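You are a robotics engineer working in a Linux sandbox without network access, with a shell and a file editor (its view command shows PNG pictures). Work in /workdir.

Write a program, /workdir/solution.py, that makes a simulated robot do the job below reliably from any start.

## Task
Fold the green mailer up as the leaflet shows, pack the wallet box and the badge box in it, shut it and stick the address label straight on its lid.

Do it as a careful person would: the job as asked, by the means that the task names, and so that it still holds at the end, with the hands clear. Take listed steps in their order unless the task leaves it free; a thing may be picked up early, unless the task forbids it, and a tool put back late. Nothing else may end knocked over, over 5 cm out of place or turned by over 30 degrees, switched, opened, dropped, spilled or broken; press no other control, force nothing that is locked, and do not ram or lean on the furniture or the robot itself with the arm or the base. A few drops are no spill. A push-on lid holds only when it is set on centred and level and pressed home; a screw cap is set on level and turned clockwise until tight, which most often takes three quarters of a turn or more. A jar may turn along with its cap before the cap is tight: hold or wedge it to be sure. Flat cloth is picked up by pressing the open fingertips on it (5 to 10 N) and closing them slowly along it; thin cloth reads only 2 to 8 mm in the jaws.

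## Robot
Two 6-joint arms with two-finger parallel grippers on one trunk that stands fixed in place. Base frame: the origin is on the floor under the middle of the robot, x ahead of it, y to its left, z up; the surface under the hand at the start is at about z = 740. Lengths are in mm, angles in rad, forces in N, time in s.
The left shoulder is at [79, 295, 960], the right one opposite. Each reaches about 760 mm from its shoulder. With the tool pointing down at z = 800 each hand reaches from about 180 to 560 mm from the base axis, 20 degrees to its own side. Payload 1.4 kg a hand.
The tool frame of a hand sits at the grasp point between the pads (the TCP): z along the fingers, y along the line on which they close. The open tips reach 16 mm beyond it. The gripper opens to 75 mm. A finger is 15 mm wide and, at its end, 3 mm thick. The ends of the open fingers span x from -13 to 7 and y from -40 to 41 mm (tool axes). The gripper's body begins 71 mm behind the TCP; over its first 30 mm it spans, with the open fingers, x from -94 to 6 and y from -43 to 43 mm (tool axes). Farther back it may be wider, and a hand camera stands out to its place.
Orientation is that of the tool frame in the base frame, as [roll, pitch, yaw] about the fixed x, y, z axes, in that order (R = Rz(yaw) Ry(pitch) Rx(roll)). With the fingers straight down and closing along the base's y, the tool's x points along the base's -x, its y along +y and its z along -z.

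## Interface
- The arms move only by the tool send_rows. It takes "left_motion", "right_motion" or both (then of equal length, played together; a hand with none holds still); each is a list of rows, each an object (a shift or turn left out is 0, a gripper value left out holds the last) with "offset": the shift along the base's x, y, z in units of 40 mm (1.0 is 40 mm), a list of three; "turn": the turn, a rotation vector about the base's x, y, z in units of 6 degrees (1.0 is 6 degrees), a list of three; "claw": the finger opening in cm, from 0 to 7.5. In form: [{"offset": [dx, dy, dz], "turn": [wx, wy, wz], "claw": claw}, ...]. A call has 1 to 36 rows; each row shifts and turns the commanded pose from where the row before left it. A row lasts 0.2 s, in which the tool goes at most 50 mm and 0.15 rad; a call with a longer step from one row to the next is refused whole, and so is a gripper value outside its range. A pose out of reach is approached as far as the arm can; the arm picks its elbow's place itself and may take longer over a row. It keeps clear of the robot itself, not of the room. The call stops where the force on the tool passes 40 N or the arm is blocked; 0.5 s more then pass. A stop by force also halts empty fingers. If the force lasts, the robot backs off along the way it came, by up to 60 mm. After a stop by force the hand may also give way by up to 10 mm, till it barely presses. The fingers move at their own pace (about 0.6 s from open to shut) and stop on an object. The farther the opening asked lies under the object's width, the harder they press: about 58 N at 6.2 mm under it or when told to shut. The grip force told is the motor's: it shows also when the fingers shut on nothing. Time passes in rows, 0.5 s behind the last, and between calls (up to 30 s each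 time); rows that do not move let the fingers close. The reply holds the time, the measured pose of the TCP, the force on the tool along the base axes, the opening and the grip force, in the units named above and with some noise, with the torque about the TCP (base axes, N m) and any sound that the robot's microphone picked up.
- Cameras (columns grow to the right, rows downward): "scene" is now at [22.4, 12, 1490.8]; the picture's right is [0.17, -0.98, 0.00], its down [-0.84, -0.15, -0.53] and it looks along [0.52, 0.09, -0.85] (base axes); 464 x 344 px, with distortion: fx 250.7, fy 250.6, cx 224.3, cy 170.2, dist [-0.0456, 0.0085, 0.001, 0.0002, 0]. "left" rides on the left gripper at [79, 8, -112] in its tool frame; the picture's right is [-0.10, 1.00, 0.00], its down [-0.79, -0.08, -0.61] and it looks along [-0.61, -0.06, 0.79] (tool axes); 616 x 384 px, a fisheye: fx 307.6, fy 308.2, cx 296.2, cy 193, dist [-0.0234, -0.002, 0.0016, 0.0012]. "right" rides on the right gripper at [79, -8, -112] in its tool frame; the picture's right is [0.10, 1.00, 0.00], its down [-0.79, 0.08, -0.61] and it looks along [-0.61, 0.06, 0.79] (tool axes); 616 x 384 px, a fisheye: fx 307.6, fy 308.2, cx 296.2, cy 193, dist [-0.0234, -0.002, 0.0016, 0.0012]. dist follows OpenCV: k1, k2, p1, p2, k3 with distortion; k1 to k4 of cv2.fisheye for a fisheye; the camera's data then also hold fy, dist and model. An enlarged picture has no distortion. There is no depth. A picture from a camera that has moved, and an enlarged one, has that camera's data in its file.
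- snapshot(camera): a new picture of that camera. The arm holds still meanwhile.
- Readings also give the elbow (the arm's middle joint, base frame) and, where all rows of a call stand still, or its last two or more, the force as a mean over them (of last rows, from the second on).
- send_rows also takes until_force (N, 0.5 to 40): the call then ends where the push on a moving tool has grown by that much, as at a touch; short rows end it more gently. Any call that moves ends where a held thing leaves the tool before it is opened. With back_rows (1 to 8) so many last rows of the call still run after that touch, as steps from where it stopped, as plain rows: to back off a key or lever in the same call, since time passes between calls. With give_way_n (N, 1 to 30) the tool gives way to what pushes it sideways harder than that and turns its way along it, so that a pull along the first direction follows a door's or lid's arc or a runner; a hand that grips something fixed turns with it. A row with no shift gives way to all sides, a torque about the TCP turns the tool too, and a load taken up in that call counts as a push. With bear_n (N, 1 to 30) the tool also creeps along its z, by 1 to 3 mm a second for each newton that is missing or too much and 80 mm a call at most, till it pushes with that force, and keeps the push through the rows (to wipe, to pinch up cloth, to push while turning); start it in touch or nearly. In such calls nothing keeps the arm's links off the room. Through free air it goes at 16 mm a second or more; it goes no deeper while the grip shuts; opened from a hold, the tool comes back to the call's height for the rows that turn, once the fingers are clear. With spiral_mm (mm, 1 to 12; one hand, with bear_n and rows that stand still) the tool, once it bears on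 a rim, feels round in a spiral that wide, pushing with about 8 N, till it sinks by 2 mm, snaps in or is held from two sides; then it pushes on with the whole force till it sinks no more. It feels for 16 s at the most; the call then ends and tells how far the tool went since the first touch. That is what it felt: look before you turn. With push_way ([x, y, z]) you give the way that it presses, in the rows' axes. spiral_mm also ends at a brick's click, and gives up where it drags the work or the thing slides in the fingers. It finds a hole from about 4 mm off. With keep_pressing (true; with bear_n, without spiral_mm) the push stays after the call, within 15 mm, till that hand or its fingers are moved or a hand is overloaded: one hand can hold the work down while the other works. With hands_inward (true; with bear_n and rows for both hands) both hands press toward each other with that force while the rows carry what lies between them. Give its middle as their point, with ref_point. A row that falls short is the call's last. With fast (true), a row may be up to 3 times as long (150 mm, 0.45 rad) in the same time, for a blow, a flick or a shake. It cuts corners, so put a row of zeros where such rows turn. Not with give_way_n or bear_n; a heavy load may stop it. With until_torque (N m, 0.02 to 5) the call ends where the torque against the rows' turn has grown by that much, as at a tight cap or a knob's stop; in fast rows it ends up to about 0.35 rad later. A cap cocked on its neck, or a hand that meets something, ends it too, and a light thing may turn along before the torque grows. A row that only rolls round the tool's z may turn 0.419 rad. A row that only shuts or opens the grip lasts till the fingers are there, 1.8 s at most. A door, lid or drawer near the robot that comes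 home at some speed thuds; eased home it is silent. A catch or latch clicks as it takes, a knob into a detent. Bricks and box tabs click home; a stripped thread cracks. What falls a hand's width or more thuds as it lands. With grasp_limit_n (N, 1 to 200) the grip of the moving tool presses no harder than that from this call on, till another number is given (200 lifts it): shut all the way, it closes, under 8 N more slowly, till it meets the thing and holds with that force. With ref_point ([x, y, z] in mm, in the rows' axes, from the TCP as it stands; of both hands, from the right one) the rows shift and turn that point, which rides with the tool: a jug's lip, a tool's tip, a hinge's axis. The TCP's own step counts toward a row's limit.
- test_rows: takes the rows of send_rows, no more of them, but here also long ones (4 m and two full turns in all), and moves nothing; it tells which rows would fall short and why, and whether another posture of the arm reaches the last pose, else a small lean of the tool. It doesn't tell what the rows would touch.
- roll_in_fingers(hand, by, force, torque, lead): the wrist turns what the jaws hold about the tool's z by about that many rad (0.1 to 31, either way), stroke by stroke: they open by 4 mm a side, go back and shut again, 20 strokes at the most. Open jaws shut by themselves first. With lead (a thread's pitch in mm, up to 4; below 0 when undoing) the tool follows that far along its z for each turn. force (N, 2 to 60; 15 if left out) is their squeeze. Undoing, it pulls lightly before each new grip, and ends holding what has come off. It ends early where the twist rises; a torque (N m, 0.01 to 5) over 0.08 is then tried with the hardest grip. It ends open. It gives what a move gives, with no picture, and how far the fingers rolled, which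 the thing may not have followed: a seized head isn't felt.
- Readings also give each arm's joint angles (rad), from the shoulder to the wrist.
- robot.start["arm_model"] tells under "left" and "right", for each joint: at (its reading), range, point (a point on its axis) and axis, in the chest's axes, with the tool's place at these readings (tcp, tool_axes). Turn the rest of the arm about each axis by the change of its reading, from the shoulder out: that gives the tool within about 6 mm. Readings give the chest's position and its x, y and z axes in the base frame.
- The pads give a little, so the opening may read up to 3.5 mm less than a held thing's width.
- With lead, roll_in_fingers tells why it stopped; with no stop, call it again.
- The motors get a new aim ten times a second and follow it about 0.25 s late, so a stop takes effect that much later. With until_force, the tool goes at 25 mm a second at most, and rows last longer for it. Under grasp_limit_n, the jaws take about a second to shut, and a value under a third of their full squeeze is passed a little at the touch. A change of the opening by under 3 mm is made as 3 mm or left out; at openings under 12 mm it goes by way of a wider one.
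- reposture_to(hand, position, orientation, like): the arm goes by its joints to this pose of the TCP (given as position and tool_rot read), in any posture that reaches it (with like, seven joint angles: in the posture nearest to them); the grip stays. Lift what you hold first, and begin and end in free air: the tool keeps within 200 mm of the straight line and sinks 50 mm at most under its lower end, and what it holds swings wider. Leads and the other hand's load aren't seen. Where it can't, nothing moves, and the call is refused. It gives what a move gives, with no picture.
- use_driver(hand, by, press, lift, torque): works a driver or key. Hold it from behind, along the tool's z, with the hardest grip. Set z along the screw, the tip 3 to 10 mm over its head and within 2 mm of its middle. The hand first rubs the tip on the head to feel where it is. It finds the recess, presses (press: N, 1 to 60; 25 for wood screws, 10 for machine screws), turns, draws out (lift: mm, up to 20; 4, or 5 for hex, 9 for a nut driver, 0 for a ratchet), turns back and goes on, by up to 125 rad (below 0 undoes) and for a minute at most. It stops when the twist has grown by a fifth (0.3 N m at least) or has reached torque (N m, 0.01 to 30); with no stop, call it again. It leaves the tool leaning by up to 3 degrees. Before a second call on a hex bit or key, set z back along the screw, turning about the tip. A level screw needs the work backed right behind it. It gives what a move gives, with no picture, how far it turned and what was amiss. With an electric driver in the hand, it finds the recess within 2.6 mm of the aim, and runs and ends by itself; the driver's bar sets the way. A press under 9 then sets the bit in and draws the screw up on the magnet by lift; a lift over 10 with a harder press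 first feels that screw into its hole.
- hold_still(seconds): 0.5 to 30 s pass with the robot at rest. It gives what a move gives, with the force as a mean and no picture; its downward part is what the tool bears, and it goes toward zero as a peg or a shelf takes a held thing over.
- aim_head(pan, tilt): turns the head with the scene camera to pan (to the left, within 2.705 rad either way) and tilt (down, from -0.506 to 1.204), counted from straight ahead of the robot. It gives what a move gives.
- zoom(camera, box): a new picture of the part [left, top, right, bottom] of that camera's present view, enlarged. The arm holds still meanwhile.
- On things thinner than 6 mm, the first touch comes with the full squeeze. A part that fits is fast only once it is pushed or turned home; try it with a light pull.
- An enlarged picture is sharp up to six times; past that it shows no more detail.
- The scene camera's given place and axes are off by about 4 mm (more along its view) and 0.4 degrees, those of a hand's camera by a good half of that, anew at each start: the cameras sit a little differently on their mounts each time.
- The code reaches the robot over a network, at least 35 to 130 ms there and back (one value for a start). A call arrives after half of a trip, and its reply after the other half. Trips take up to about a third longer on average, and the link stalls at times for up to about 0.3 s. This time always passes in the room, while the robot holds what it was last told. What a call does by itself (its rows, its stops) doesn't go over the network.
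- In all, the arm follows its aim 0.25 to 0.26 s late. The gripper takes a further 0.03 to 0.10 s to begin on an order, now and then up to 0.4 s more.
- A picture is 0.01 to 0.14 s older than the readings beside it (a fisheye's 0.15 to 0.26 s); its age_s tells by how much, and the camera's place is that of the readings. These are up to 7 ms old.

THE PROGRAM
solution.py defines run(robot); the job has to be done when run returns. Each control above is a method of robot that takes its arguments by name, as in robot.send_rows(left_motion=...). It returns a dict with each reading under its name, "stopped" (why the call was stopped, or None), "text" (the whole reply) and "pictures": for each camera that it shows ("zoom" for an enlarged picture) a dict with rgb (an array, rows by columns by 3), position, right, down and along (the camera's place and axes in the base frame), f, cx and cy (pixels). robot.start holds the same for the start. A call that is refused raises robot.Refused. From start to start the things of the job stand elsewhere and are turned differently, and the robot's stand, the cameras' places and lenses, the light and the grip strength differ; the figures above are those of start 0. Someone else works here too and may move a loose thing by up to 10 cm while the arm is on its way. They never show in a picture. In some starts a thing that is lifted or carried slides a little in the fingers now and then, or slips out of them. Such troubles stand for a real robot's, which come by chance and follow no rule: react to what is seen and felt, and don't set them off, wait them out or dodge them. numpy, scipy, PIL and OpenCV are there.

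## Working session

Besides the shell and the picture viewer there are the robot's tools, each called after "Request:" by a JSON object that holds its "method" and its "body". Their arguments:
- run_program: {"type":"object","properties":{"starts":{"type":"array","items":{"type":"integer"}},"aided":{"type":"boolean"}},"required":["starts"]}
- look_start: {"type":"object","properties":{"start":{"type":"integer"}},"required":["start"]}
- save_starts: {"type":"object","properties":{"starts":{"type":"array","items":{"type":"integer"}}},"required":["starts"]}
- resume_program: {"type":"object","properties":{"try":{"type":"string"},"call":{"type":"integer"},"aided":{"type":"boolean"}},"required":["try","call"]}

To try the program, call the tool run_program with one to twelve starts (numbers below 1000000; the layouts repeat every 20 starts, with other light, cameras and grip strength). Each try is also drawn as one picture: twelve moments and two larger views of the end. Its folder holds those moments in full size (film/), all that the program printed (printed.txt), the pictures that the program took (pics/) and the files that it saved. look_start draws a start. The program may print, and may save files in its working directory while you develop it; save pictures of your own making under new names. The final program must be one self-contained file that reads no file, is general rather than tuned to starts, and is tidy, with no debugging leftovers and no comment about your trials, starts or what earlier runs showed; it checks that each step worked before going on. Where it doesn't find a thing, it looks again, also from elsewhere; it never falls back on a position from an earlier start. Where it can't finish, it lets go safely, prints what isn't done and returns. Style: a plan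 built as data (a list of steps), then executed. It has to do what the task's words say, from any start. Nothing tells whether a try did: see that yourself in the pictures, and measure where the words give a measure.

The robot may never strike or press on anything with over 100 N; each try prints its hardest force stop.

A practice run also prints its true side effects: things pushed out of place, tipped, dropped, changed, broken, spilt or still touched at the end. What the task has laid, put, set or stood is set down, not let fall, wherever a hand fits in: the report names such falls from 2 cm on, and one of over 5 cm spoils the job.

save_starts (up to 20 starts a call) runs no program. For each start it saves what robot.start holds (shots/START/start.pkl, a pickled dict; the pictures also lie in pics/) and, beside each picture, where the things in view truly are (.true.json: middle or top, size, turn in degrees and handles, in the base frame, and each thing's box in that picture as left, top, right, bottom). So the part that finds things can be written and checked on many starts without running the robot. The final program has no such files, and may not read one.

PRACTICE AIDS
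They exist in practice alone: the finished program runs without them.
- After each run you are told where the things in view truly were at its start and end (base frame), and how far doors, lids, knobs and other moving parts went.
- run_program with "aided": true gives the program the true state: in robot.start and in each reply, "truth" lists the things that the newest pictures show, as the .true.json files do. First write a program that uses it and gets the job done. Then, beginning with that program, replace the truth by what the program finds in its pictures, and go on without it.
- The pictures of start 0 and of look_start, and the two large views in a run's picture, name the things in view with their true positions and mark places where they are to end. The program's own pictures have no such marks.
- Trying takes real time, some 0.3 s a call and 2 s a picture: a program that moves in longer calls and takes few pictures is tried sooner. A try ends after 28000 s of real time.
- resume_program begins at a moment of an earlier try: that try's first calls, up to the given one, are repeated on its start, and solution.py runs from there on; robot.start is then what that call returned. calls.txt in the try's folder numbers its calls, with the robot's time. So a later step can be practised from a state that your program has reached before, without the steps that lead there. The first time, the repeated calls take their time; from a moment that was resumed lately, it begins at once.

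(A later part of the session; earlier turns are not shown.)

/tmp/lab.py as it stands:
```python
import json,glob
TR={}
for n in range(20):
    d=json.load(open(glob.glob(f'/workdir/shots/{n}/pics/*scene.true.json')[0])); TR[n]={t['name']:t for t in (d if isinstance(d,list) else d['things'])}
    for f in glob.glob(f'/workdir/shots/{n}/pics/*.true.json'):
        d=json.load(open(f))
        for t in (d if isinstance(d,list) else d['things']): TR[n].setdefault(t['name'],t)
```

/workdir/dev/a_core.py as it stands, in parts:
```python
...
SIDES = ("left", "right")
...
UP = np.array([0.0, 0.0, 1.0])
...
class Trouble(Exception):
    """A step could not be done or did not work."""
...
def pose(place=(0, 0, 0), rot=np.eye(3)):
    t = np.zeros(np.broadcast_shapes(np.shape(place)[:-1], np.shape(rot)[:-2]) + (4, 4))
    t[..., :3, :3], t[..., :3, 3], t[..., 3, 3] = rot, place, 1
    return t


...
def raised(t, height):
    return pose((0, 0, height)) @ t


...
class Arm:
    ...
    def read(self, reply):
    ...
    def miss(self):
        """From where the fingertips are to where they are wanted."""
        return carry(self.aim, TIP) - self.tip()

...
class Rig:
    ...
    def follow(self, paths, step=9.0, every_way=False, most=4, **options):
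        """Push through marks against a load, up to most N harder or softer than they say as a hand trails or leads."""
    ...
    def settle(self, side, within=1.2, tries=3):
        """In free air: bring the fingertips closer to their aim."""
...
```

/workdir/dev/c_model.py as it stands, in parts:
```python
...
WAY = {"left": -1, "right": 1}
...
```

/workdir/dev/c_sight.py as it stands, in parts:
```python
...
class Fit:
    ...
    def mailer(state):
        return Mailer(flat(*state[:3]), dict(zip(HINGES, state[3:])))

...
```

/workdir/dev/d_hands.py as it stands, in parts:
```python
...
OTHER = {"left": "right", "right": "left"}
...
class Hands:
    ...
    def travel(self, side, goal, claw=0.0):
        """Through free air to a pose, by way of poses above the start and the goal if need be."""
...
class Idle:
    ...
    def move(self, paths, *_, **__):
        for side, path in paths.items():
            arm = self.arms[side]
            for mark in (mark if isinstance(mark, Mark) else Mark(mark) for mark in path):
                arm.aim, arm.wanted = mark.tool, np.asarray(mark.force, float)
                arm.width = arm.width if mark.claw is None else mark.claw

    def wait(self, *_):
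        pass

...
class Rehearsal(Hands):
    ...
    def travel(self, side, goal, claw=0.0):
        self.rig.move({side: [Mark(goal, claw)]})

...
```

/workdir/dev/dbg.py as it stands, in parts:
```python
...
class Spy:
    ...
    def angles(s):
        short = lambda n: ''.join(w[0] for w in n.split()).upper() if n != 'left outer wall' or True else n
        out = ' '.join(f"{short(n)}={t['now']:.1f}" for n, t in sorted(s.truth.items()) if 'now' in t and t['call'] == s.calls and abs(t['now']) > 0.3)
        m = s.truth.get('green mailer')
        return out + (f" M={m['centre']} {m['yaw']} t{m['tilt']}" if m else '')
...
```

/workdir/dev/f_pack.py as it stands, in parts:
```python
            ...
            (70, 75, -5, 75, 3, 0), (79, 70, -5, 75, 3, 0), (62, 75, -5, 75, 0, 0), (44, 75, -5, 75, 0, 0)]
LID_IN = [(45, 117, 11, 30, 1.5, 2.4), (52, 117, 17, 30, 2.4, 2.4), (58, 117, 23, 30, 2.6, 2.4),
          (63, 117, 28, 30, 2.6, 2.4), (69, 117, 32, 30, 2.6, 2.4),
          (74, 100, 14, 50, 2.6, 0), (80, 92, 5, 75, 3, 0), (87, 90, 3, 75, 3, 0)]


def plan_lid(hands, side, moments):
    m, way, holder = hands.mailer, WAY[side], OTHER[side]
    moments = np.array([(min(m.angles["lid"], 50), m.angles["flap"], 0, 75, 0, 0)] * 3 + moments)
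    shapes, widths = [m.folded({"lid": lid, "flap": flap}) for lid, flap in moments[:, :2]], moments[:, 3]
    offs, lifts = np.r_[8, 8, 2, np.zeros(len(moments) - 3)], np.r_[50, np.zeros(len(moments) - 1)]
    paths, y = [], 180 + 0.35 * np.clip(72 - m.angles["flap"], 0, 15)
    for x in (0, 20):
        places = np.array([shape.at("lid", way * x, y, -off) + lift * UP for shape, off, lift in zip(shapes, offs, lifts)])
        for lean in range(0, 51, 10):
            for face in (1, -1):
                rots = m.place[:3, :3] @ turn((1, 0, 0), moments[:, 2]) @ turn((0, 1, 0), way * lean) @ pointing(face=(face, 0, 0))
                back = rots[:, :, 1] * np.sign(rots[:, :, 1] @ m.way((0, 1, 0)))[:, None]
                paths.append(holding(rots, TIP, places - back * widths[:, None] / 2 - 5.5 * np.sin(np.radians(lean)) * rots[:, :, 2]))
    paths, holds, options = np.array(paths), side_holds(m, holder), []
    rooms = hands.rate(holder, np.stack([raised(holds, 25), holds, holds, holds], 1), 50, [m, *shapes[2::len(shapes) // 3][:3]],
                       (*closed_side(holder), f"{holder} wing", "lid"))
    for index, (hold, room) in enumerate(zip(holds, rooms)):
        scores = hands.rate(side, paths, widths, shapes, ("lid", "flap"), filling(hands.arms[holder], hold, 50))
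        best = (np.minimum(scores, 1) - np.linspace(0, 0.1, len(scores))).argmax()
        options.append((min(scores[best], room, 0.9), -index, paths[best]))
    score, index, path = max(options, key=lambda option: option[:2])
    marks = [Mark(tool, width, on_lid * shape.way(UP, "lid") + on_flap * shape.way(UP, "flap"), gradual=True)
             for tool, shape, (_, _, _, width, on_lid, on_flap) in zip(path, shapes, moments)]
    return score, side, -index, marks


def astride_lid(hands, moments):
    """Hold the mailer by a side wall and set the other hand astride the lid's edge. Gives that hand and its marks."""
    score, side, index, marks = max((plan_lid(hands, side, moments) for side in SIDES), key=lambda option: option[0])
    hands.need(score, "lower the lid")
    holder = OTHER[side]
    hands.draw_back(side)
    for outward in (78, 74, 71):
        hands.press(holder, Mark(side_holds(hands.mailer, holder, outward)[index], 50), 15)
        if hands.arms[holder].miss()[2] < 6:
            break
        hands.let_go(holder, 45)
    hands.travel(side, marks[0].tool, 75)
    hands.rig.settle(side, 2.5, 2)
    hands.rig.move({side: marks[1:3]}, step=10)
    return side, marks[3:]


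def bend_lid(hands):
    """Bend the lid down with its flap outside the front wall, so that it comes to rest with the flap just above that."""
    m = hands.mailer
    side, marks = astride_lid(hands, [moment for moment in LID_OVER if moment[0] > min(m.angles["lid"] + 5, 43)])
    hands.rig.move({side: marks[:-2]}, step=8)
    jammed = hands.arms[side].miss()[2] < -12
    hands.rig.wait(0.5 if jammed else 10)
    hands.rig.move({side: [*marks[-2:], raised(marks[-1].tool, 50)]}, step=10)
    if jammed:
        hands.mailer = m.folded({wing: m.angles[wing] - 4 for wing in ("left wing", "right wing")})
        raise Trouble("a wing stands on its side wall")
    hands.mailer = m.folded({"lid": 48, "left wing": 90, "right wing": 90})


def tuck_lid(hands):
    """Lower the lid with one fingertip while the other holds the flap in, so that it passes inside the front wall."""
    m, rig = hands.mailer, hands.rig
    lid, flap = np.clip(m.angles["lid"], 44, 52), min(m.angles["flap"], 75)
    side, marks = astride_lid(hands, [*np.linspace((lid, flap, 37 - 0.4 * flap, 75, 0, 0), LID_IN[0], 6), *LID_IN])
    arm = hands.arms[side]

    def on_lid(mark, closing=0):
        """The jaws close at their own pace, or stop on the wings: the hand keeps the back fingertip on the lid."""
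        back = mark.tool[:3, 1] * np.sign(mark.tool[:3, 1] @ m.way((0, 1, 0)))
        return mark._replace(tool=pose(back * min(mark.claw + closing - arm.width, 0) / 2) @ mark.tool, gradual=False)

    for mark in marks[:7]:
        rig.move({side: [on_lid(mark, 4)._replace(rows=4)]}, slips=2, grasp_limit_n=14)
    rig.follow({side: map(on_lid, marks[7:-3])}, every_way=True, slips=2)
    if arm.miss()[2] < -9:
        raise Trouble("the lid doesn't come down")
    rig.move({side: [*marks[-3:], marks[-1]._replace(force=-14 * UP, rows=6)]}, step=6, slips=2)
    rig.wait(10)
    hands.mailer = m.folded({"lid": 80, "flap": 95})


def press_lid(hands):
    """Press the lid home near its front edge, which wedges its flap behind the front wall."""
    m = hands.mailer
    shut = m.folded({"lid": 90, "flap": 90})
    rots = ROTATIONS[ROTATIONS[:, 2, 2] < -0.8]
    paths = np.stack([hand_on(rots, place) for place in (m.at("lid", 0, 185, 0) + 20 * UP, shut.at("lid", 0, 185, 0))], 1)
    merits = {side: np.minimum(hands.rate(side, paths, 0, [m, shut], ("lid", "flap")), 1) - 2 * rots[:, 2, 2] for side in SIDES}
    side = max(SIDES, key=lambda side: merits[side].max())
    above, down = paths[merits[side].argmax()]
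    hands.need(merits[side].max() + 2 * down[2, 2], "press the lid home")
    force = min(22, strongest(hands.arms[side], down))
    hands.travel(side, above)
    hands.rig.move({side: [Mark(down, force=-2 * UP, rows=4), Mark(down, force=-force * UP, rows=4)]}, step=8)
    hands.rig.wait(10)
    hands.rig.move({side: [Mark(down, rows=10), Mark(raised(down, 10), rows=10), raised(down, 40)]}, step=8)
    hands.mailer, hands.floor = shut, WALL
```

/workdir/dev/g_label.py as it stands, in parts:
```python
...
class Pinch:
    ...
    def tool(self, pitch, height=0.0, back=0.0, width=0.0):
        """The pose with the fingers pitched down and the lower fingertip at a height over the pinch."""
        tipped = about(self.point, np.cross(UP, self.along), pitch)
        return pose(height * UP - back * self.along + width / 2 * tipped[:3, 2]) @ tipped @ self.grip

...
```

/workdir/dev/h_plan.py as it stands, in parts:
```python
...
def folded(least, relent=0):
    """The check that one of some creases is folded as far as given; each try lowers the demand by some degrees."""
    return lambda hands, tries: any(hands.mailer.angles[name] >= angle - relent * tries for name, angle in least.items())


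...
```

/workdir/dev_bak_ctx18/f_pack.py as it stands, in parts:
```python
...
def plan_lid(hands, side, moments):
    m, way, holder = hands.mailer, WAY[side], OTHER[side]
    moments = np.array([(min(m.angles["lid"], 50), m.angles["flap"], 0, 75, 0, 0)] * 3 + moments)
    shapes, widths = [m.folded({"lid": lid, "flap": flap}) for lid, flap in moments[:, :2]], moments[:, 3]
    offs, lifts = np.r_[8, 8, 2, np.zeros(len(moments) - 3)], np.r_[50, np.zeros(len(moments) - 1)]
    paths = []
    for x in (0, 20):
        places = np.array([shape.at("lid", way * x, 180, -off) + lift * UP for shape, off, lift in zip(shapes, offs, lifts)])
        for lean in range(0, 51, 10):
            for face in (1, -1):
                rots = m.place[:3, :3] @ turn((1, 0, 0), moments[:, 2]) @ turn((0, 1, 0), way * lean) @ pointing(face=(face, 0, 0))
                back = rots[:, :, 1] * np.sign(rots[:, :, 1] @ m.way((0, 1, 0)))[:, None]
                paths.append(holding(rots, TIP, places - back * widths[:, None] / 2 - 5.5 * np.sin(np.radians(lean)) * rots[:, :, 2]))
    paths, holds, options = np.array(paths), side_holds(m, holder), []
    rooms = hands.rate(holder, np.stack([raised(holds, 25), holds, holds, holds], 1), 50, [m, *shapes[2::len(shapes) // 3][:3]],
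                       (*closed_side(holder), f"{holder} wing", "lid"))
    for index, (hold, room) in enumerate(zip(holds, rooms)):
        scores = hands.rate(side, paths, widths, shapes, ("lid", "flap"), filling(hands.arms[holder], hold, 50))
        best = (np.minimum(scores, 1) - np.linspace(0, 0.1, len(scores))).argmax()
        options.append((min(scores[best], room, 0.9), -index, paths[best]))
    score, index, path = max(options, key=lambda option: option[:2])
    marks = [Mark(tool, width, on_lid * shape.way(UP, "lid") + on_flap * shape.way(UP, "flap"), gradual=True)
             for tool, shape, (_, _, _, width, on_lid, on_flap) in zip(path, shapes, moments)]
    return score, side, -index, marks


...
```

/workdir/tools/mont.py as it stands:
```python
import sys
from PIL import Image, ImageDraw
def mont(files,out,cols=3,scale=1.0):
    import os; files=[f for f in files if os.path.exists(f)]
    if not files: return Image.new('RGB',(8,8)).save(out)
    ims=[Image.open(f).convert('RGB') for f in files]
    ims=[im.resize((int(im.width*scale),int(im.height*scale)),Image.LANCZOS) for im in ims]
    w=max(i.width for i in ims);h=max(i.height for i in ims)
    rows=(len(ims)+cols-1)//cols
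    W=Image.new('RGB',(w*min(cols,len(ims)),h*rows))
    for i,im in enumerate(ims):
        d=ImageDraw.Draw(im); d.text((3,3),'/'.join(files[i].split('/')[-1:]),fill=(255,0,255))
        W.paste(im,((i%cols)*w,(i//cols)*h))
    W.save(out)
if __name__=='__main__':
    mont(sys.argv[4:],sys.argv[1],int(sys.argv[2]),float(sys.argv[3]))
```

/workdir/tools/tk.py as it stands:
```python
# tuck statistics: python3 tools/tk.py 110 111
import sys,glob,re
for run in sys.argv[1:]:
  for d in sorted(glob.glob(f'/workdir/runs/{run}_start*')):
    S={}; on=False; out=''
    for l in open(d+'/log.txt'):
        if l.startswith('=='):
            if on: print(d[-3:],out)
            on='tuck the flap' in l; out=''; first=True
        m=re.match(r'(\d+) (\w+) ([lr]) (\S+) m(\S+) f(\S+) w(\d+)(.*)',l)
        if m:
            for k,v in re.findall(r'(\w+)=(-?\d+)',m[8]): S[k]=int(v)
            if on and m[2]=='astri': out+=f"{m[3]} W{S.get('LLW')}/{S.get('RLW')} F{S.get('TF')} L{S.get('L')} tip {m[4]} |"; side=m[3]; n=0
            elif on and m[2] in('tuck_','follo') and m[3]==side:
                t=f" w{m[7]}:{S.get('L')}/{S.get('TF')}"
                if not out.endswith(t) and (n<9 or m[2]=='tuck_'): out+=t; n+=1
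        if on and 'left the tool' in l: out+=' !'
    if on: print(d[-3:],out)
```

```bash
cd /workdir; python3 tools/tk.py 112 | cut -c1-260; cat dev/d_hands.py
```

```text
602 r W94/97 F71 L45 tip 5,-36,115 | w75:45/71 w66:48/71 w58:36/91 w55:30/99 w53:25/104 w52:23/106 w52:28/107 w53:30/104 w54:30/104
602 r W94/97 F71 L45 tip 3,-28,119 | w75:46/71 w67:48/72 w58:51/77 w50:51/85 w38:50/97 w30:51/109 w30:57/108 w30:56/109 w30:55/110 w75:91/88
603 r W92/95 F30 L59 tip 1,-35,111 | w75:65/31 w66:66/32 w57:66/32 w48:67/32 w40:68/32 w31:64/32 w31:63/32 w31:71/32 w31:68/32 w74:87/21
603 r W92/95 F33 L57 tip 1,-36,116 | w75:66/33 w66:66/33 w57:66/33 w48:67/33 w39:66/33 w30:63/33 w30:62/33 w30:70/33 w30:67/33 w75:87/23
603 l W91/95 F33 L57 tip -5,-31,121 | w75:66/33 w66:65/33 w57:68/33 w48:70/33 w39:69/33 w30:66/33 w30:65/33 w30:74/32 w30:67/32 w75:87/26
603 l W91/95 F29 L59 tip 0,-34,116 | w74:66/29 w66:67/29 w56:67/29 w48:69/29 w39:69/29 w30:66/29 w30:74/29 w30:68/29 w30:72/29 w75:87/26
604 l W94/97 F73 L44 tip -1,-37,117 | w75:44/73 w66:47/73 w58:38/90 w57:34/94 w55:31/98 w53:26/105 w52:30/108 w53:33/105 w53:33/104
604 l W94/97 F73 L42 tip -1,-31,118 | w75:42/73 w66:42/76 w58:31/96 w52:21/110 w50:19/113 w50:19/114 w50:27/114 w51:28/112 w51:34/112
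604 l W94/97 F73 L43 tip -2,-35,118 | w75:43/73 w66:46/73 w60:40/85 w57:34/94 w55:31/98 w53:26/103 w53:25/104 w52:30/108 w53:32/105
604 l W94/97 F73 L41 tip -3,-31,118 | w75:41/73 w66:42/77 w58:31/97 w52:23/109 w51:21/112 w49:20/115 w49:27/115 w50:28/113 w50:34/113
605 r W93/93 F69 L49 tip 5,-40,115 | w75:50/69 w66:47/78 w58:35/96 ! w48:54/79 w37:59/81 w29:59/88 w29:67/89 w29:61/92 w29:57/97
605 r W93/93 F74 L49 tip 2,-35,114 | w75:50/74 w66:50/74 w58:53/75 w49:54/79 w38:57/87 w30:58/97 w30:61/99 w30:60/108 w30:59/114 w75:91/88
606 l W91/94 F76 L46 tip -5,-31,113 | w75:46/76 ! w65:42/87 ! w56:50/85 w48:53/86 w39:55/92 w28:56/112 w28:64/110 w28:64/111 w28:61/115 w75:91/88
607 r W94/94 F77 L46 tip 5,-32,115 | w75:46/77 w66:46/77 w57:48/81 w48:48/88 w38:50/96 w30:49/108 w30:56/109 w30:56/110 w30:55/111 w75:91/88
608 l W91/93 F73 L45 tip -3,-34,113 | w75:45/73 w66:47/74 w57:50/76 w48:51/83 w39:52/89 w29:53/106 w29:53/105 w29:59/105 w29:58/111 w74:91/88
610 r W93/94 F76 L44 tip 1,-30,119 | w75:44/76 w66:42/80 w58:31/99 w51:23/112 w48:19/118 w47:18/120 w47:24/120 w48:26/119 w48:26/118
610 r W93/94 F76 L41 tip 4,-30,117 | w75:41/76 w66:41/80 w58:31/99 w49:20/115 w48:18/119 w46:24/122 w47:25/121 w47:25/120 w47:31/120
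610 r W93/94 F76 L40 tip 1,-25,123 | w75:41/76 w66:39/82 w58:30/99 w50:19/115 w48:17/118 w48:24/119 w48:25/117 w49:25/117 w49:31/117
610 r W93/94 F76 L40 tip 4,-24,121 | w75:40/76 ! w66:35/81 ! w57:24/99 w53:17/107 w51:16/110 w51:22/110 w52:24/109 w52:30/109 w52:34/110
611 r W95/94 F78 L44 tip 2,-32,115 | w75:45/78 w66:47/79 w57:49/82 w48:49/90 w38:50/101 w30:51/113 w30:50/113 w30:58/113 w30:58/115 w75:91/88
615 r W94/94 F65 L46 tip 2,-34,112 | w75:49/66 ! w65:39/86 w57:28/102 w53:23/110 w51:21/112 w50:20/115 w49:25/118 w50:27/116 w50:33/116
615 r W94/94 F72 L44 tip 4,-31,113 | w75:48/72 w67:43/85 w57:32/105 w50:24/115 w47:19/122 w46:19/123 w45:25/125 w46:26/124 w46:32/123
615 r W94/94 F73 L43 tip 4,-30,115 | w75:45/73 ! w66:39/87 w58:30/103 w51:22/113 w49:19/118 w47:17/120 w47:24/121 w48:25/119 w48:26/119
615 r W94/94 F71 L39 tip 4,-27,118 | w74:42/71 ! w66:36/85 w58:26/100 w53:21/108 w52:19/111 w50:18/113 w50:24/113 w51:26/112 w51:32/112


# ---------------------------------------------------------------- the hands at work

ROTATIONS = all_rotations()
OTHER = {"left": "right", "right": "left"}
ENOUGH = 0.05


class Stage(NamedTuple):
    """A moment of a push: where the fingertips are, the way they push, and the mailer's shape then."""
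    tip: np.ndarray
    way: np.ndarray
    mailer: Mailer
    touched: tuple = ()
    fit: object = None


class Hands:
    """Finds poses and ways for the hands that keep clear of what is on the table."""

    def __init__(self, rig, mailer=None):
        self.rig, self.arms, self.mailer, self.things = rig, rig.arms, mailer, {}
        self.floor, self.room, self.latched = CARD, AMPLE, set()
        self.near = self.left = self.label = self.pinch = None

    def need(self, room, what):
        self.room = min(self.room, room)
        if room < ENOUGH:
            raise Trouble(f"there is no room to {what}")

    def solids(self, mailer=None):
        mailer, things = mailer or self.mailer, list(self.things.values())
        if mailer is None:
            return things
        return mailer.solids() + [block("base", mailer.place @ pose((0, 12, 0)), (85, 52, self.floor))] * (self.floor > CARD) + things

    def filled(self, side):
        arm = self.arms[side]
        return filling(arm, arm.aim, arm.width)

    def home(self, side):
        return hand((265, 455 * self.arms[side].sign, 960))

    def travel(self, side, goal, claw=0.0):
        """Through free air to a pose, by way of poses above the start and the goal if need be."""
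        arm = self.arms[side]
        stops = [arm.aim, goal, self.home(side)]
        for end in (arm.aim, goal):
            stops += [raised(end, h) for h in (40, 90, 160)] + [end @ pose((0, 0, -d)) for d in (40, 90)]
            stops += [pose(d) @ end for d in ((0, 80 * arm.sign, 30), (-60, 0, 50), (0, 130 * arm.sign, 120))]
        stops += [hand((x, y * arm.sign, z), (lean, -lean * arm.sign, -1), (-1, arm.sign, 0))
                  for x, y, z, lean in ((300, 220, 920, 0.2), (330, 120, 1000, 0.6), (430, 280, 920, 0.5))]
        q, room = arm.solve(np.array(stops))
        q = q[(room > 0.08) | (np.arange(len(q)) < 2)]
        solids, other = self.solids(), self.filled(OTHER[side])

        def toll(first, second, count):
            tools = arm.forward(np.linspace(q[first], q[second], count, axis=1))[0]
            scores = np.minimum(*[ease(arm, tools, width, solids, other=other) for width in (claw, arm.width)])
            if side == "right" and self.pinch:
                label = carry(tools, inv(self.pinch.grip)[:3, 3])
                scores = np.min([scores] + [(solid.distance(label) - 45) / 15 for solid in (TOP, *ROBOT, *solids)], 0)
            scores = scores.clip(-2)
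            lengths = np.linalg.norm(np.diff(carry(tools, TIP), axis=1), axis=-1).sum(1)
            lengths += 60 * np.abs(q[first] - q[second]).max(1)
            narrows = (scores[:, [0, -1]].min(1) - scores.min(1)) * (scores.min(1) < 1.3)
            return 40 + lengths * (1 + 30 * np.exp(-4 * scores).mean(1)) + 1500 * narrows

        costs, checked = np.zeros((len(q), len(q))), set()
        costs[np.triu_indices(len(q), 1)] = toll(*np.triu_indices(len(q), 1), 7)
        while True:
            before, route = dijkstra(costs, directed=False, indices=1, return_predecessors=True)[1], [0]
            while route[-1] != 1:
                route.append(before[route[-1]])
            fresh = {tuple(sorted(leg)) for leg in zip(route, route[1:])} - checked
            if not fresh:
                break
            checked |= fresh
            first, second = np.array(list(fresh)).T
            costs[first, second] = toll(first, second, 50)
        marks = []
        for a, b in zip(q[route], q[route[1:]]):
            count = int(np.abs(b - a).max() / 0.085) + 2
            marks += [Mark(tool) for tool in arm.forward(np.linspace(a, b, count)[1:])[0]]
            marks.append(marks[-1])
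        marks[len(marks) // 3] = marks[len(marks) // 3]._replace(claw=claw)
        arm.load = np.zeros(6)
        self.rig.move({side: marks}, step=45)
        arm.learn_friction()

    def draw_back(self, *sides):
        for side in sides or SIDES:
            if np.linalg.norm(gap(self.arms[side].aim, self.home(side))[:3]) > 30:
                self.travel(side, self.home(side))

    def clear(self, upset=False):
        """Let go of the mailer and take both hands out of the way. After an upset, any hand may still hold it."""
        for side in sorted(SIDES, key=lambda side: np.linalg.norm(self.arms[side].wanted)) * 3:
            arm = self.arms[side]
            try:
                if arm.tip()[2] < TABLE + 190 and (upset or np.linalg.norm(arm.wanted) > 0.5):
                    keeps = not upset or arm.width > 60 or (side == "right" and self.pinch)
                    loose = Mark(arm.tool(), None if keeps else min(arm.width + 22, 75), rows=3)
                    self.rig.move({side: [loose, arm.tool() @ pose((0, 0, -45))]}, step=12)
                self.draw_back(side)
            except Trouble:
                upset = True
        for side in SIDES:
            if self.arms[side].adrift:
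                self.rig.anchor(side)

    def rate(self, side, paths, widths, shapes=None, touched=(), other=None):
        """The least ease along each of several paths (paths by moments)."""
        q, room = self.arms[side].solve(paths)
        scores = np.minimum(np.minimum(room.min(1) / 0.2, (1.2 - np.abs(np.diff(q, axis=1)).max((1, 2))) / 0.3), AMPLE)
        for i, width in enumerate(np.broadcast_to(widths, paths.shape[1])):
            left = scores > -0.3
            scores[left] = np.minimum(scores[left], ease(
                self.arms[side], paths[left, i], width, self.solids(shapes and shapes[i]), touched, True, other))
        return scores

    def lay_out(self, side, stages, other=None):
        """Poses in which the shut fingertips go through the stages, and the least ease among them."""
        tools, scores = [], []
        for stage in stages:
            reach = np.abs(stage.way @ ROTATIONS[:, :, :2]) @ (5.5, 2.5)
            tools.append(holding(ROTATIONS, TIP, stage.tip - reach[:, None] * stage.way))
            fits = np.minimum(stage.fit(ROTATIONS), AMPLE) if stage.fit else np.full(len(ROTATIONS), AMPLE)
            fits[fits > -0.5] = np.minimum(fits[fits > -0.5], ease(
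                self.arms[side], tools[-1][fits > -0.5], 0, self.solids(stage.mailer), stage.touched, True, other))
            scores.append(fits)
        chain, least = thread(np.array(scores), ROTATIONS)
        return np.array(tools)[np.arange(len(chain)), chain], least

    def find_hold(self, side, spots, shapes, other, width=0):
        """The best pose in which to press on one of some spots of the blank, and its ease.

        With a width, the two fingertips press side by side, so that the blank can't turn about them."""
        rots = ROTATIONS[ROTATIONS[:, 2, 2] < -0.45]
        if width:
            rots = np.concatenate([self.mailer.place[:3, :3] @ turn(UP, yaw) @ turn((0, 1, 0), np.arange(-50, 51, 10))
                                   @ pointing() for yaw in (0, -20, 20, 180, 160, 200)])
        arm, options = self.arms[side], []
        for x, y in spots:
            tools = hand_on(rots, self.mailer.at("base", x, y, self.floor))
            scores = ease(arm, raised(tools, 25), width, self.solids(), tips=True, other=other)
            for solids, others in [([], other)] + [(self.solids(shape), None) for shape in shapes]:
                left = scores > -0.3
                scores[left] = np.minimum(scores[left], ease(arm, tools[left], width, solids, ("base",), True, others))
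            merits = np.minimum(scores, 1.3) - 0.4 * rots[:, 2, 2] - 0.04 * len(options)
            options.append((merits.max(), Mark(tools[merits.argmax()], width), scores[merits.argmax()]))
            if merits.max() > 1.55:
                break
        return max(options, key=lambda option: option[0])[1:]

    def press(self, side, hold, force=24.0):
        """Set the fingertips down and bear on them."""
        self.travel(side, raised(hold.tool, 25), hold.claw)
        self.bear(side, hold.tool, force)

    def bear(self, side, tool, force):
        force = min(force, strongest(self.arms[side], tool))
        self.rig.move({side: [raised(tool, 6), Mark(tool, force=-2 * UP, rows=4),
                              Mark(tool, force=-force * UP, rows=5)]}, step=8)

    def let_go(self, side, height=25):
        arm = self.arms[side]
        self.rig.move({side: [Mark(arm.tool(), rows=2), raised(arm.tool(), height)]}, step=12)


class Idle:
    """A rig that only pretends to move, and sees nothing."""

    def __init__(self, rig):
        self.arms, self.scene, self.heard = copy.deepcopy(rig.arms), rig.scene, ""

    def move(self, paths, *_, **__):
        for side, path in paths.items():
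            arm = self.arms[side]
            for mark in (mark if isinstance(mark, Mark) else Mark(mark) for mark in path):
                arm.aim, arm.wanted = mark.tool, np.asarray(mark.force, float)
                arm.width = arm.width if mark.claw is None else mark.claw

    def wait(self, *_):
        pass

    def look(self, *_):
        raise Trouble("nothing is seen in a rehearsal")

    follow, settle, zoom = move, wait, look


class Rehearsal(Hands):
    """Goes through a step with the mailer at some place, moving nothing, to learn how much room it has."""

    def __init__(self, hands, place):
        vars(self).update(vars(hands), things=dict(hands.things), latched=set(hands.latched), room=AMPLE)
        self.rig, self.mailer = Idle(hands.rig), hands.mailer.moved(place)
        self.arms = self.rig.arms

    def travel(self, side, goal, claw=0.0):
        self.rig.move({side: [Mark(goal, claw)]})

    def room_for(self, act, *args):
        try:
            act(self, *args)
        except Trouble:
            pass
        return self.room


def hand_on(rots, place):
    """Poses in which the shut fingertips rest on a level surface at a place."""
    return holding(rots, TIP, place + (np.abs(rots[..., 2, :2]) @ (5.5, 2.5))[..., None] * UP)
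```

```bash
cd /workdir; cp -r dev dev_bak_ctx20; python3 - <<'E'
import re
p='dev/f_pack.py'; t=open(p).read()
def sub(a,b):
    global t
    assert t.count(a)==1,(a,t.count(a))
    t=t.replace(a,b)
sub('''LID_IN = [(45, 117, 11, 30, 1.5, 2.4), (52, 117, 17, 30, 2.4, 2.4), (58, 117, 23, 30, 2.6, 2.4),
          (63, 117, 28, 30, 2.6, 2.4), (69, 117, 32, 30, 2.6, 2.4),
''','''LID_IN = [(45, 117, 11, 27, 1.5, 2.4), (52, 117, 17, 27, 2.4, 2.4), (58, 117, 23, 27, 2.6, 2.4),
          (63, 117, 28, 27, 2.6, 2.4), (69, 117, 32, 27, 2.6, 2.4),
''')
sub('''def plan_lid(hands, side, moments):
    m, way, holder = hands.mailer, WAY[side], OTHER[side]
    moments = np.array([(min(m.angles["lid"], 50), m.angles["flap"], 0, 75, 0, 0)] * 3 + moments)
''','''def plan_lid(hands, side, moments, y):
    m, way, holder = hands.mailer, WAY[side], OTHER[side]
    moments = np.array([(min(m.angles["lid"], 52), m.angles["flap"], *moments[0][2:4], 0, 0)] * 3 + moments)
''')
sub('''    paths, y = [], 180 + 0.35 * np.clip(72 - m.angles["flap"], 0, 15)
''','''    paths = []
''')
sub('''def astride_lid(hands, moments):
    """Hold the mailer by a side wall and set the other hand astride the lid's edge. Gives that hand and its marks."""
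    score, side, index, marks = max((plan_lid(hands, side, moments) for side in SIDES), key=lambda option: option[0])
''','''def astride_lid(hands, moments, y):
    """Hold the mailer by a side wall and set the other hand astride the lid's edge, the back fingertip at y on the lid.

    Gives that hand and its marks."""
    score, side, index, marks = max((plan_lid(hands, side, moments, y) for side in SIDES), key=lambda option: option[0])
''')
sub('''    hands.travel(side, marks[0].tool, 75)
    hands.rig.settle(side, 2.5, 2)''','''    hands.travel(side, *marks[0][:2])
    hands.rig.settle(side, 2.5, 2)''')
sub('''min(m.angles["lid"] + 5, 43)])''','''min(m.angles["lid"] + 5, 43)], 180)''')
a=t.index('def tuck_lid'); b=t.index('def press_lid')
t=t[:a]+'''def on_lid(hands, side, mark, closing=0):
    """The jaws close at their own pace, or stop on the wings: the hand keeps the back fingertip on the lid."""
    back = mark.tool[:3, 1] * np.sign(mark.tool[:3, 1] @ hands.mailer.way((0, 1, 0)))
    behind = min(mark.claw + closing - hands.arms[side].width, 0) / 2
    return mark._replace(tool=pose(back * behind) @ mark.tool, gradual=False)


def squeeze_flap(hands, side, marks):
    for mark in marks:
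        hands.rig.move({side: [on_lid(hands, side, mark, 4)._replace(rows=4)]}, slips=2, grasp_limit_n=14)


def refold_flap(hands):
    """Fold a flap again that has opened under the lowered lid, by squeezing its free edge toward the lid."""
    m = hands.mailer
    first = (min(m.angles["lid"], 52), m.angles["flap"], 14, 75, 0, 0)
    side, marks = astride_lid(hands, [*np.linspace(first, (40, 118, 32, 44, 0, 0), 5)], 187)
    squeeze_flap(hands, side, marks)
    hands.rig.wait(10)
    hands.rig.move({side: [marks[0]._replace(rows=6), raised(marks[0].tool, 50)]}, step=10, slips=2)
    hands.mailer = m.folded({"lid": 44, "flap": 72})


def tuck_lid(hands):
    """Lower the lid with one fingertip while the other holds the flap in, so that it passes inside the front wall.

    The jaws begin so narrow that the front fingertip comes down on the flap's face: past its edge it would jam."""
    m, rig = hands.mailer, hands.rig
    lid, flap = np.clip(m.angles["lid"], 42, 52), min(m.angles["flap"], 75)
    first = (lid + 2, flap, lid + flap / 2 - 88, 53, 0.5, 0)
    side, marks = astride_lid(hands, [*np.linspace(first, LID_IN[0], 5), *LID_IN], 179)
    squeeze_flap(hands, side, marks[:6])
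    rig.follow({side: (on_lid(hands, side, mark) for mark in marks[6:-3])}, every_way=True, slips=2)
    if hands.arms[side].miss()[2] < -9:
        raise Trouble("the lid doesn't come down")
    rig.move({side: [*marks[-3:], marks[-1]._replace(force=-14 * UP, rows=6)]}, step=6, slips=2)
    rig.wait(10)
    hands.mailer = m.folded({"lid": 80, "flap": 95})


'''+t[b:]
open(p,'w').write(t)
E
grep -n "astri\|tuck_\|follo\|_getframe\|co_name" dev/dbg.py dev/x_dev.py; cat tools/ft.py; python3 tools/ft.py 'fold the flap' TF 112 | cut -c1-330
```

```text
dev/x_dev.py:6:    fr=sys._getframe(1); tag=fr.f_code.co_name
dev/x_dev.py:68:    r=_match(view,votes,corners,guess); fr=sys._getframe(1)
dev/x_dev.py:69:    if fr.f_code.co_name=='aim_label':
# tab fold statistics: python3 tools/ft.py 'fold the flap' TF 111 112
import sys,glob,re
what,key=sys.argv[1:3]
for run in sys.argv[3:]:
  for d in sorted(glob.glob(f'/workdir/runs/{run}_start*')):
    S={}; on=False; seq=[]
    def flush():
        out=[];
        for i,(w,t,n) in enumerate(seq):
            if i+1==len(seq) or seq[i+1][0]!=w: out.append(t+(f'x{n}' if n>1 else ''))
        print(d[-3:],' '.join(out),'->',S.get(key))
    for l in open(d+'/log.txt'):
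        if l.startswith('=='):
            if on: flush()
            on=what in l; seq=[]
        m=re.match(r'(\d+) (\w+) ([lr]) (\S+) m(\S+) f(\S+) w(\d+)(.*)',l)
        if m:
            for k,v in re.findall(r'(\w+)=(-?\d+)',m[8]): S[k]=int(v)
            if on and m[2]=='follo':
                w=int(m[7]); n=seq[-1][2]+1 if seq and abs(seq[-1][0]-w)<2 else 1
                if n>1: w=seq[-1][0]
                seq.append((w,f"w{w}:{S.get(key)}({m[5].split(',',1)[1]})",n))
602 w11:12(-4,3)x2 w14:19(-5,1)x3 w27:49(2,3) w42:84(5,8) w45:118(2,2)x2 -> 71
603 w10:12(0,8)x2 w13:13(-7,5) w28:21(-8,3)x6 w42:42(-9,0)x2 w45:32(-30,-13)x2 -> 32
604 w10:21(3,2)x2 w13:25(-3,1) w28:36(-3,-3)x4 w42:86(6,10) w45:121(3,2)x2 -> 73
605 w10:21(1,8)x2 w14:25(-5,6) w28:36(-5,2)x5 w42:90(5,13)x2 w46:122(3,7)x2 -> 74
606 w10:12(0,7)x2 w13:13(-7,4) w28:24(-8,1)x5 w41:72(1,6) w46:125(4,9)x2 -> 76
607 w9:12(1,6)x2 w14:14(-6,3) w27:24(-5,0)x6 w42:86(3,11) w45:129(8,14)x2 -> 77
608 w10:12(-2,8)x2 w13:14(-8,6) w28:26(-8,1)x5 w42:81(2,11) w44:123(5,9)x2 -> 73
610 w10:12(-1,6)x2 w13:14(-7,4)x2 w28:33(-5,3)x5 w42:89(1,13) w45:126(5,11)x2 -> 76
611 w10:12(1,10)x2 w13:14(-6,7) w28:19(-9,2)x7 w42:67(-5,6)x3 w44:130(6,15)x2 -> 78
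615 w10:22(0,7)x2 w13:27(-4,7) w28:38(-6,1) w42:78(-2,6)x4 w44:121(-7,-7)x4 -> 72
```

```bash
cd /workdir; cat dev/x_dev.py; cat dev/dbg.py
```

```text
FINE=[False]
_move=Rig.move
def _logged(rig,paths,step=30.0,slips=0,**o):
    o['slips']=slips
    fr=sys._getframe(1); tag=fr.f_code.co_name
    n=len(next(iter(paths.values())))
    groups=[{s:p[i:i+1] for s,p in paths.items()} for i in range(n)] if FINE[0] and tag not in('travel','press','let_go') else [paths]
    for g in groups:
        try: _move(rig,g,step,**o)
        finally:
            for s in g:
                if tag not in('travel','let_go','press') or np.linalg.norm(rig.arms[s].miss())>9: brief(rig,s,tag)
Rig.move=_logged
_last=['']
def brief(rig,side,tag):
    a=rig.arms[side]; F=inv(HANDS[0].mailer.place) if HANDS else np.eye(4); R=F[:3,:3]; I=lambda v:','.join(str(int(round(x))) for x in v)
    now=set(re.sub(r'\.\d','',rig.robot.angles()).replace(', ',',').replace('] ',']').split()); d=' '.join(sorted(now-set(_last[0]))); _last[0]=now
    log(rig.robot.calls,tag[:5],side[0],I(carry(F,a.tip())),'m'+I(R@a.miss()),'f'+I(R@a.push()),f'w{a.width:.0f}',d)
import re
HANDS=[]
_need=Hands.need
def need(h,score,what):
    if type(h) is Hands: log('  need',what,round(float(score),2))
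    _need(h,score,what)
Hands.need=need
TN={n:n for n in PANELS}|{'flap':'tuck flap','left wing':'left lid wing','right wing':'right lid wing'}
short=lambda n:''.join(w[0] for w in n.split()).upper()
PICS=[]
_best=Fit.best
def best(f,shifts):
    r=_best(f,shifts); PICS.append((f.view,r[0],r[1])); return r
Fit.best=best
def seen(h,tag,c0,m=None):
    R=h.rig.robot; t=R.truth
    tr={n:t[TN[n]]['now'] for n in PANELS if 'now' in t.get(TN[n],{}) and t[TN[n]]['call']>c0}
    m=t.get('green mailer',{})
    old=getattr(h,'_ang',{}); h._ang=dict(h.mailer.angles)
    log(tag,' '.join(f"{short(n)}={a:.0f}"+(f"({tr[n]:.0f})" if n in tr and abs(tr[n]-a)>3 else '' if n in tr else '?') for n,a in h.mailer.angles.items() if abs(a-old.get(n,0))>3 or abs(tr.get(n,a)-a)>10),h.mailer.place[:2,3].round(),round(yaw_of(h.mailer.place)),m.get('centre'),m.get('yaw'),'fit',','.join(f'{p[1]*1000:.0f}' for p in PICS))
    if PICS:
        v=PICS[-1][0]; v.mailer=(h.mailer.place,h.mailer.angles); keep(v,f'{R.calls:03d}{tag}')
    PICS.clear()
def wrap_look(f,tag):
    def g(h,*a):
        c0=h.rig.robot.calls
        try: f(h,*a)
        finally: seen(h,tag,c0)
    return g
look=wrap_look(look,'SEEN'); look_at_lid=wrap_look(look_at_lid,'LID')
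def off(h,name,place,per=180):
    t=h.rig.robot.truth.get(name)
    log('AT',name,place[:2,3].round(),round(yaw_of(place)),t and (place[:2,3]-t['centre'][:2]).round(),t and round(wrap(yaw_of(place)-t['yaw'],per),1),t and t['tilt'])
_fb=find_box
def find_box(h,n): _fb(h,n); off(h,n,h.things[n].frame)
_fl=find_label
def find_label(h): _fl(h); off(h,'address label',h.label,360)
_co=come_over
def come_over(h,n,tool,claw):
    if type(h) is not Hands: return _co(h,n,tool,claw)
    c=h.rig.robot.calls; _l=h.rig.look
    def lk(cam): v=_l(cam); keep(v,f'{c:03d}over'); return v
    h.rig.look=lk
    try: d=_co(h,n,tool,claw)
    finally: del h.rig.look
    log('  over',gap(h.things[n].frame,d@h.things[n].frame)*[1,1,1,57,57,57]); return d
_match=match
def match(view,votes,corners,guess):
    r=_match(view,votes,corners,guess); fr=sys._getframe(1)
    if fr.f_code.co_name=='aim_label':
        L=fr.f_locals; R=L['rig'].robot; t=R.truth.get('address label'); M=R.truth.get('green mailer'); keep(view,f'{R.calls:03d}aim')
        log('  AIM',R.calls,L['view'].camera,'fit',round(L['misfit'],3),'share',round(r[1],2),'seen',carry(inv(L['mailer'].place),r[0][:3,3]),round(wrap(yaw_of(r[0])-yaw_of(L['mailer'].place),180),1),
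            'true',*((carry(inv(flat(*M['centre'][:2],M['yaw'])),t['centre']),round(wrap(t['yaw']-M['yaw'],180),1),t['tilt'],R.calls-t['call'],'M',M['centre'],M['yaw'],L['mailer'].place[:2,3],round(yaw_of(L['mailer'].place),1)) if t and M else ()))
    return r
_drag=drag
def drag(h,goal):
    if type(h) is Hands: log('  DRAG to',goal[:2,3].round(),round(yaw_of(goal)))
    _drag(h,goal)
_attempt=attempt
STOP=[None]; PLAN=[]
def attempt(h,step):
    R=h.rig.robot
    if STOP[0] and STOP[0] in step.what: raise Trouble('STOP')
    if h.mailer is not None: HANDS[:]=[h]; h.left_groups=len(PLAN); save(f'{R.calls:03d}',rig=h.rig,hands=h)
    log('==',R.calls,step.what,f"t{R.last.get('clock',0):.0f} cpu{time.process_time():.0f}")
    ok=_attempt(h,step)
    if step.what.startswith('find'): log('edges',h.near,h.left,'leaflet',h.things['leaflet'].frame[:2,3],round(yaw_of(h.things['leaflet'].frame))); keep(h.rig.scene,'scene')
    if 'pack' in step.what or 'label' in step.what:
        n='address label' if 'label' in step.what else step.act[1]; t=R.truth.get(n); M=R.truth.get('green mailer')
        if t and M: log('  IN',n,carry(inv(flat(*M['centre'][:2],M['yaw'])),t['centre']),wrap(t['yaw']-M['yaw'],180),t['tilt'],t['foot_top_z'])
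    return ok
def print(*a): log('PRINT',*a); sys.stdout.write(' '.join(map(str,a))[:150]+'\n')
def go(robot,path=None,stop=None,fine=False):
    STOP[0]=stop; FINE[0]=fine; PLAN[:]=make_plan()
    h=resume(robot,path) if path else Hands(Rig(Spy(robot)))
    if path: del PLAN[:-h.left_groups]
    try: execute(h,PLAN); print('DONE')
    except (Trouble,robot.Refused) as t: h.clear(); print('STOPPED',t)
    except Exception as e: log(traceback.format_exc()); print('CRASH',repr(e))
    h.left_groups=len(PLAN); save(f'{h.rig.robot.calls:03d}x',rig=h.rig,hands=h)
    if PLAN: away(h)
def store(h,name): save(name,rig=h.rig,hands=h)
def resume(robot,path):
    d=restore(robot,path); rig=d['rig']
    for s,a in rig.arms.items():
        if not hasattr(a,'wanted'):
            j=a.chain(np.zeros(6))[1]; a.shoulder=np.r_[j[0,:2],j[1,2]]; a.wanted=np.zeros(3); a.claw=a.width
    for s,a in rig.arms.items(): a.shunned=getattr(a,'shunned',[]); a.adrift=getattr(a,'adrift',False); a.posture=list(robot.start[s+'_joint angles'])
    if not hasattr(rig,'head_error'):
        P=inv(rig.scene_error)@rig.scene.pose; rig.scene.told=P; rig.scene.camera='scene'; rig.head_error=inv(P)@rig.scene.pose; rig.pan=0
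    h=d.get('hands') or Hands(rig,Mailer(d['blank'])); HANDS[:]=[h]
    h.latched=getattr(h,'latched',set(n for s in SIDES if h.mailer.angles[s+' outer wall']>80 for n in (*closed_side(s),'front wall','back wall'))); h.mailer=h.mailer.folded(dict.fromkeys(h.latched,89)); h.room=AMPLE; h.pinch=getattr(h,'pinch',None); h.floor=getattr(h,'floor',CARD); h.near=getattr(h,'near',290); h.left=getattr(h,'left',594)
    h.things={n:Solid(s.name,s.frame,s.outline,s.low,s.high) for n,s in h.things.items()}; h.mailer=Mailer(h.mailer.place,h.mailer.angles)
    return h
def true_things(h):
    t=h.rig.robot.truth
    for n in ('wallet box','badge box','label feeder'):
        if n in t: x=t[n]; h.things[n]=block(n,flat(*x['centre'][:2],x['yaw']),x['size'])
def shot(h,name,side=None,pts=None):
    m=h.mailer; pts=carry(m.place,[(-110,-70,0),(-110,70,90),(110,70,0),(110,-70,90)] if pts is None else pts)
    keep(h.rig.zoom(h.rig.scene,pts),name+'_s'); log('  shot',name,h.rig.robot.angles())
    if side: keep(h.rig.look(side),name+'_h')
def variant():
    import fcntl
    with open('/workdir/dev/variant.txt','r+') as f:
        fcntl.flock(f,fcntl.LOCK_EX); w=f.read().split(); f.seek(0); f.truncate(); f.write(' '.join(w[1:] or w))
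    log('VARIANT',w[0]); return w[0]
def away(h):
    h.rig.robot.aim_head(pan=2.5,tilt=-0.4)


# ---------------------------------------------------------------- development only
import sys, pickle, time, traceback
np.set_printoptions(precision=1, suppress=True, linewidth=200)
LOG = open('log.txt', 'w', buffering=1)
def log(*a):
    LOG.write(' '.join(map(str, a)) + '\n')
class Spy:
    def __init__(s, robot, calls=0):
        s._r = robot; s.start = robot.start; s.Refused = robot.Refused; s.calls = calls; s.truth = {}; s.last = {}
        s.eat(robot.start)
    def eat(s, r):
        for t in r.get('truth') or []: s.truth[t['name'].replace('green mailer ', '')] = dict(t, call=s.calls)
        s.last = r
    def __getattr__(s, name):
        f = getattr(s._r, name)
        def g(**kw):
            r = f(**kw); s.calls += 1; s.eat(r)
            extra = [l for l in r['text'].split('\n') if any(w in l for w in ('sound', 'heard', 'click', 'reach', 'stopped', 'thud', 'left the'))]
            if extra: log('   !', s.calls, extra)
            return r
        return g
    def angles(s):
        short = lambda n: ''.join(w[0] for w in n.split()).upper() if n != 'left outer wall' or True else n
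        out = ' '.join(f"{short(n)}={t['now']:.1f}" for n, t in sorted(s.truth.items()) if 'now' in t and t['call'] == s.calls and abs(t['now']) > 0.3)
        m = s.truth.get('green mailer')
        return out + (f" M={m['centre']} {m['yaw']} t{m['tilt']}" if m else '')
def state(rig, side, tag='', frame=None):
    a = rig.arms[side]; F = np.eye(4) if frame is None else inv(frame); R = F[:3, :3]
    log(f'[{rig.robot.calls}]', tag, side[0], 'tip', carry(F, a.tip()), 'miss', R @ a.miss(), 'push', R @ a.push(), f'w{a.width:.0f}', rig.robot.angles())
import types
_m = types.ModuleType('sol'); sys.modules['sol'] = _m
def _register():
    for k, v in list(globals().items()):
        if isinstance(v, type) and v.__module__ in (__name__, 'sol', 'builtins') and k not in ('Spy',) and not k.startswith('_'):
            try: v.__module__ = 'sol'; setattr(_m, k, v)
            except TypeError: pass
def save(name, **things):
    _register()
    rig = things['rig']; robot = rig.robot; rig.robot = None
    pickle.dump(dict(things, calls=robot.calls), open(name + '.pkl', 'wb')); rig.robot = robot
def restore(robot, path):
    _register()
    d = pickle.load(open('/workdir/runs/' + path + '.pkl', 'rb'))
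    d['rig'].robot = Spy(robot, d['calls'])
    return d
def keep(view, name):
    cv2.imwrite(name + '.png', view.rgb[:, :, ::-1])
    pickle.dump({k: v for k, v in view.__dict__.items()}, open(name + '.view', 'wb'))
```

```bash
cd /workdir; python3 tools/lab.py 111 112 2>&1 | cut -c1-220; grep -A12 "^def match" dev/c_things.py; sed -n 1,200p dev/c_things.py | grep -n "def "
```

```text
500 left [ -38. -103.  232.] slant 60 pitch 28 FINAL -2.0 11.8 -6.3 60.  
     old -0.6 new ['-1.9 s0.75 [10.  1.]', '-1.0 s0.73 [11.  1.]'] true -1.0 t23
501 left [-40. -99. 232.] slant 60 pitch 28 FINAL -2.0  7.6 -2.8 60.  
     old 0.0 new ['0.3 s0.79 [ 6. -1.]', '0.3 s0.77 [ 7. -1.]'] true 0.0 t22
511 left [-127.  -19.  222.] slant -15 pitch 28 FINAL -5.0  9.8 -4.5 60.  
     old -0.6 new ['-6.4 s0.80 [11.  1.]', '-5.7 s0.79 [11.  1.]'] true -4.0 t7
513 scene [-118. -308.  690.] slant 75 pitch 28 FINAL -2.0 10.6 -3.1 60.  
     old -0.3 new ['-1.6 s0.92 [10. -3.]', '-1.0 s0.91 [10. -3.]'] true -1.0 t8
514 scene [-164. -379.  683.] slant 30 pitch 28 FINAL -1.0 11.4 -3.9 60.  
     old -0.3 new ['0.6 s0.78 [10.  4.]', '0.3 s0.76 [11.  3.]'] true 2.0 t17
516 left [-71. -79. 229.] slant 75 pitch 28 FINAL 0.0 11.2  0.6 60.  
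     old 0.3 new ['-0.3 s0.93 [ 9. -2.]', '0.0 s0.91 [10. -2.]'] true 1.0 t7
518 left [-111.  -66.  224.] slant 75 pitch 28 FINAL -1.0 11.1  0.8 60.  
     old 0.6 new ['0.3 s0.90 [ 9. -1.]', '0.3 s0.89 [10. -1.]'] true 0.0 t10
602 left [-151.  -17.  203.] slant 15 pitch 28 FINAL -4.0 20.1 -1.2 61.  
     old 2.5 new ['-2.2 s0.75 [20.  3.]', '-3.2 s0.77 [20.  3.]'] true -4.0 t10
605 left [-104.  -23.  232.] slant 75 pitch 28 FINAL 0.0 18.1  0.8 60.  
     old 2.5 new ['2.2 s0.77 [16.  3.]', '2.5 s0.76 [17.  3.]'] true 1.0 t4
606 scene [ -47. -416.  687.] slant -15 pitch 20 FINAL 0.0 22.3 -3.5 60.  
     old 1.6 new ['1.3 s0.65 [21.  3.]', '1.0 s0.64 [20.  3.]'] true 1.0 t13
607 left [-104.  -14.  230.] slant 60 pitch 28 FINAL -3.0 18.5 -3.3 60.  
     old -0.3 new ['-0.3 s0.81 [18.  0.]', '-0.3 s0.80 [19. -0.]'] true 0.0 t23
608 left [-108.   13.  232.] slant 60 pitch 28 FINAL -3.0 18.9 -1.8 60.  
     old 0.3 new ['0.3 s0.88 [19.  1.]', '0.3 s0.87 [20.  1.]'] true 0.0 t23
611 scene [ -32. -374.  688.] slant -30 pitch 28 FINAL 7.0 20.7 -6.2 60.  
     old -0.3 new ['-1.3 s0.46 [21.  2.]', '-0.3 s0.45 [21.  1.]'] true 3.0 t13
def match(view, votes, corners, guess):
    """Slide and turn a convex thing till it covers the most votes. Gives its pose and the mean vote on it."""
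    def covered(place):
        shape = np.zeros(votes.shape, np.uint8)
        at = view.project(carry(place, corners)).clip(-2000, 2000)
        cv2.fillConvexPoly(shape, cv2.convexHull(np.round(at * 16).astype(np.int32)), 255, cv2.LINE_AA, 4)
        return (votes * shape).sum(), shape.sum() + 1

    moves = np.array([(x, y, 0, 0, 0, yaw / 45) for x in (0, -1, 1) for y in (0, -1, 1) for yaw in (0, -1, 1)])
    for step in (8, 8, 4, 4, 2, 2, 1, 1, 0.5, 0.5, 0.25):
        guess = max((nudged(guess, move * step) for move in moves), key=lambda place: covered(place)[0])
    return guess, np.divide(*covered(guess))

13:def laid_out(view, image, z=TABLE):
19:def hide(view, points, radii=None):
31:def spot(layers, yaws, z=TABLE):
48:def match(view, votes, corners, guess):
50:    def covered(place):
62:def table_edges(view):
70:def spot_leaflet(view, blank):
78:def spot_label(view, within):
85:def spot_box(view, name, within):
```

```bash
cd /workdir; grep -hE '  AIM|  IN address' runs/112_start611/log.txt | cut -c1-200; ls runs/112_start611/*aim.png; python3 tools/mont.py /tmp/m.png 3 0.8 $(ls runs/112_start611/*aim.png | tail -3) $(ls runs/112_start602/*aim.png | tail -1) $(ls runs/112_start607/*aim.png | tail -1) $(ls runs/112_start608/*aim.png | tail -1)
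```

```text
  AIM 514 scene fit 0.002 share 0.05 seen [ 40.6 -19.4  86. ] 12.7 true [17.9 -7.3 92. ] -5.0 34 0 M [403.0, 1.0, 741.0] -89.0 [406.2  -1.7] -88.9
  AIM 516 scene fit 0.001 share 0.2 seen [16.3  0.8 63. ] -12.4 true [22.  -2.4 71. ] -5.0 13 0 M [403.0, 1.0, 741.0] -89.0 [406.1  -1.8] -88.9
  AIM 521 scene fit 0.007 share 0.58 seen [20.5  1.2 63. ] 5.1 true [23.  -2.4 73. ] 8.0 14 0 M [404.0, 0.0, 741.0] -89.0 [407.4  -2.9] -88.2
  AIM 526 scene fit 0.001 share 0.39 seen [20.2 -1.3 63. ] -0.3 true [23.9 -4.4 71. ] 3.0 13 0 M [404.0, 0.0, 741.0] -89.0 [407.5  -3.5] -88.3
  IN address label [20.9 -6.4 61. ] 7.0 3 [798.0, 804.0]
  IN address label [20.7 -6.2 60. ] 7.0 3 [797.0, 804.0]
runs/112_start611/514aim.png
runs/112_start611/516aim.png
runs/112_start611/521aim.png
runs/112_start611/526aim.png
```

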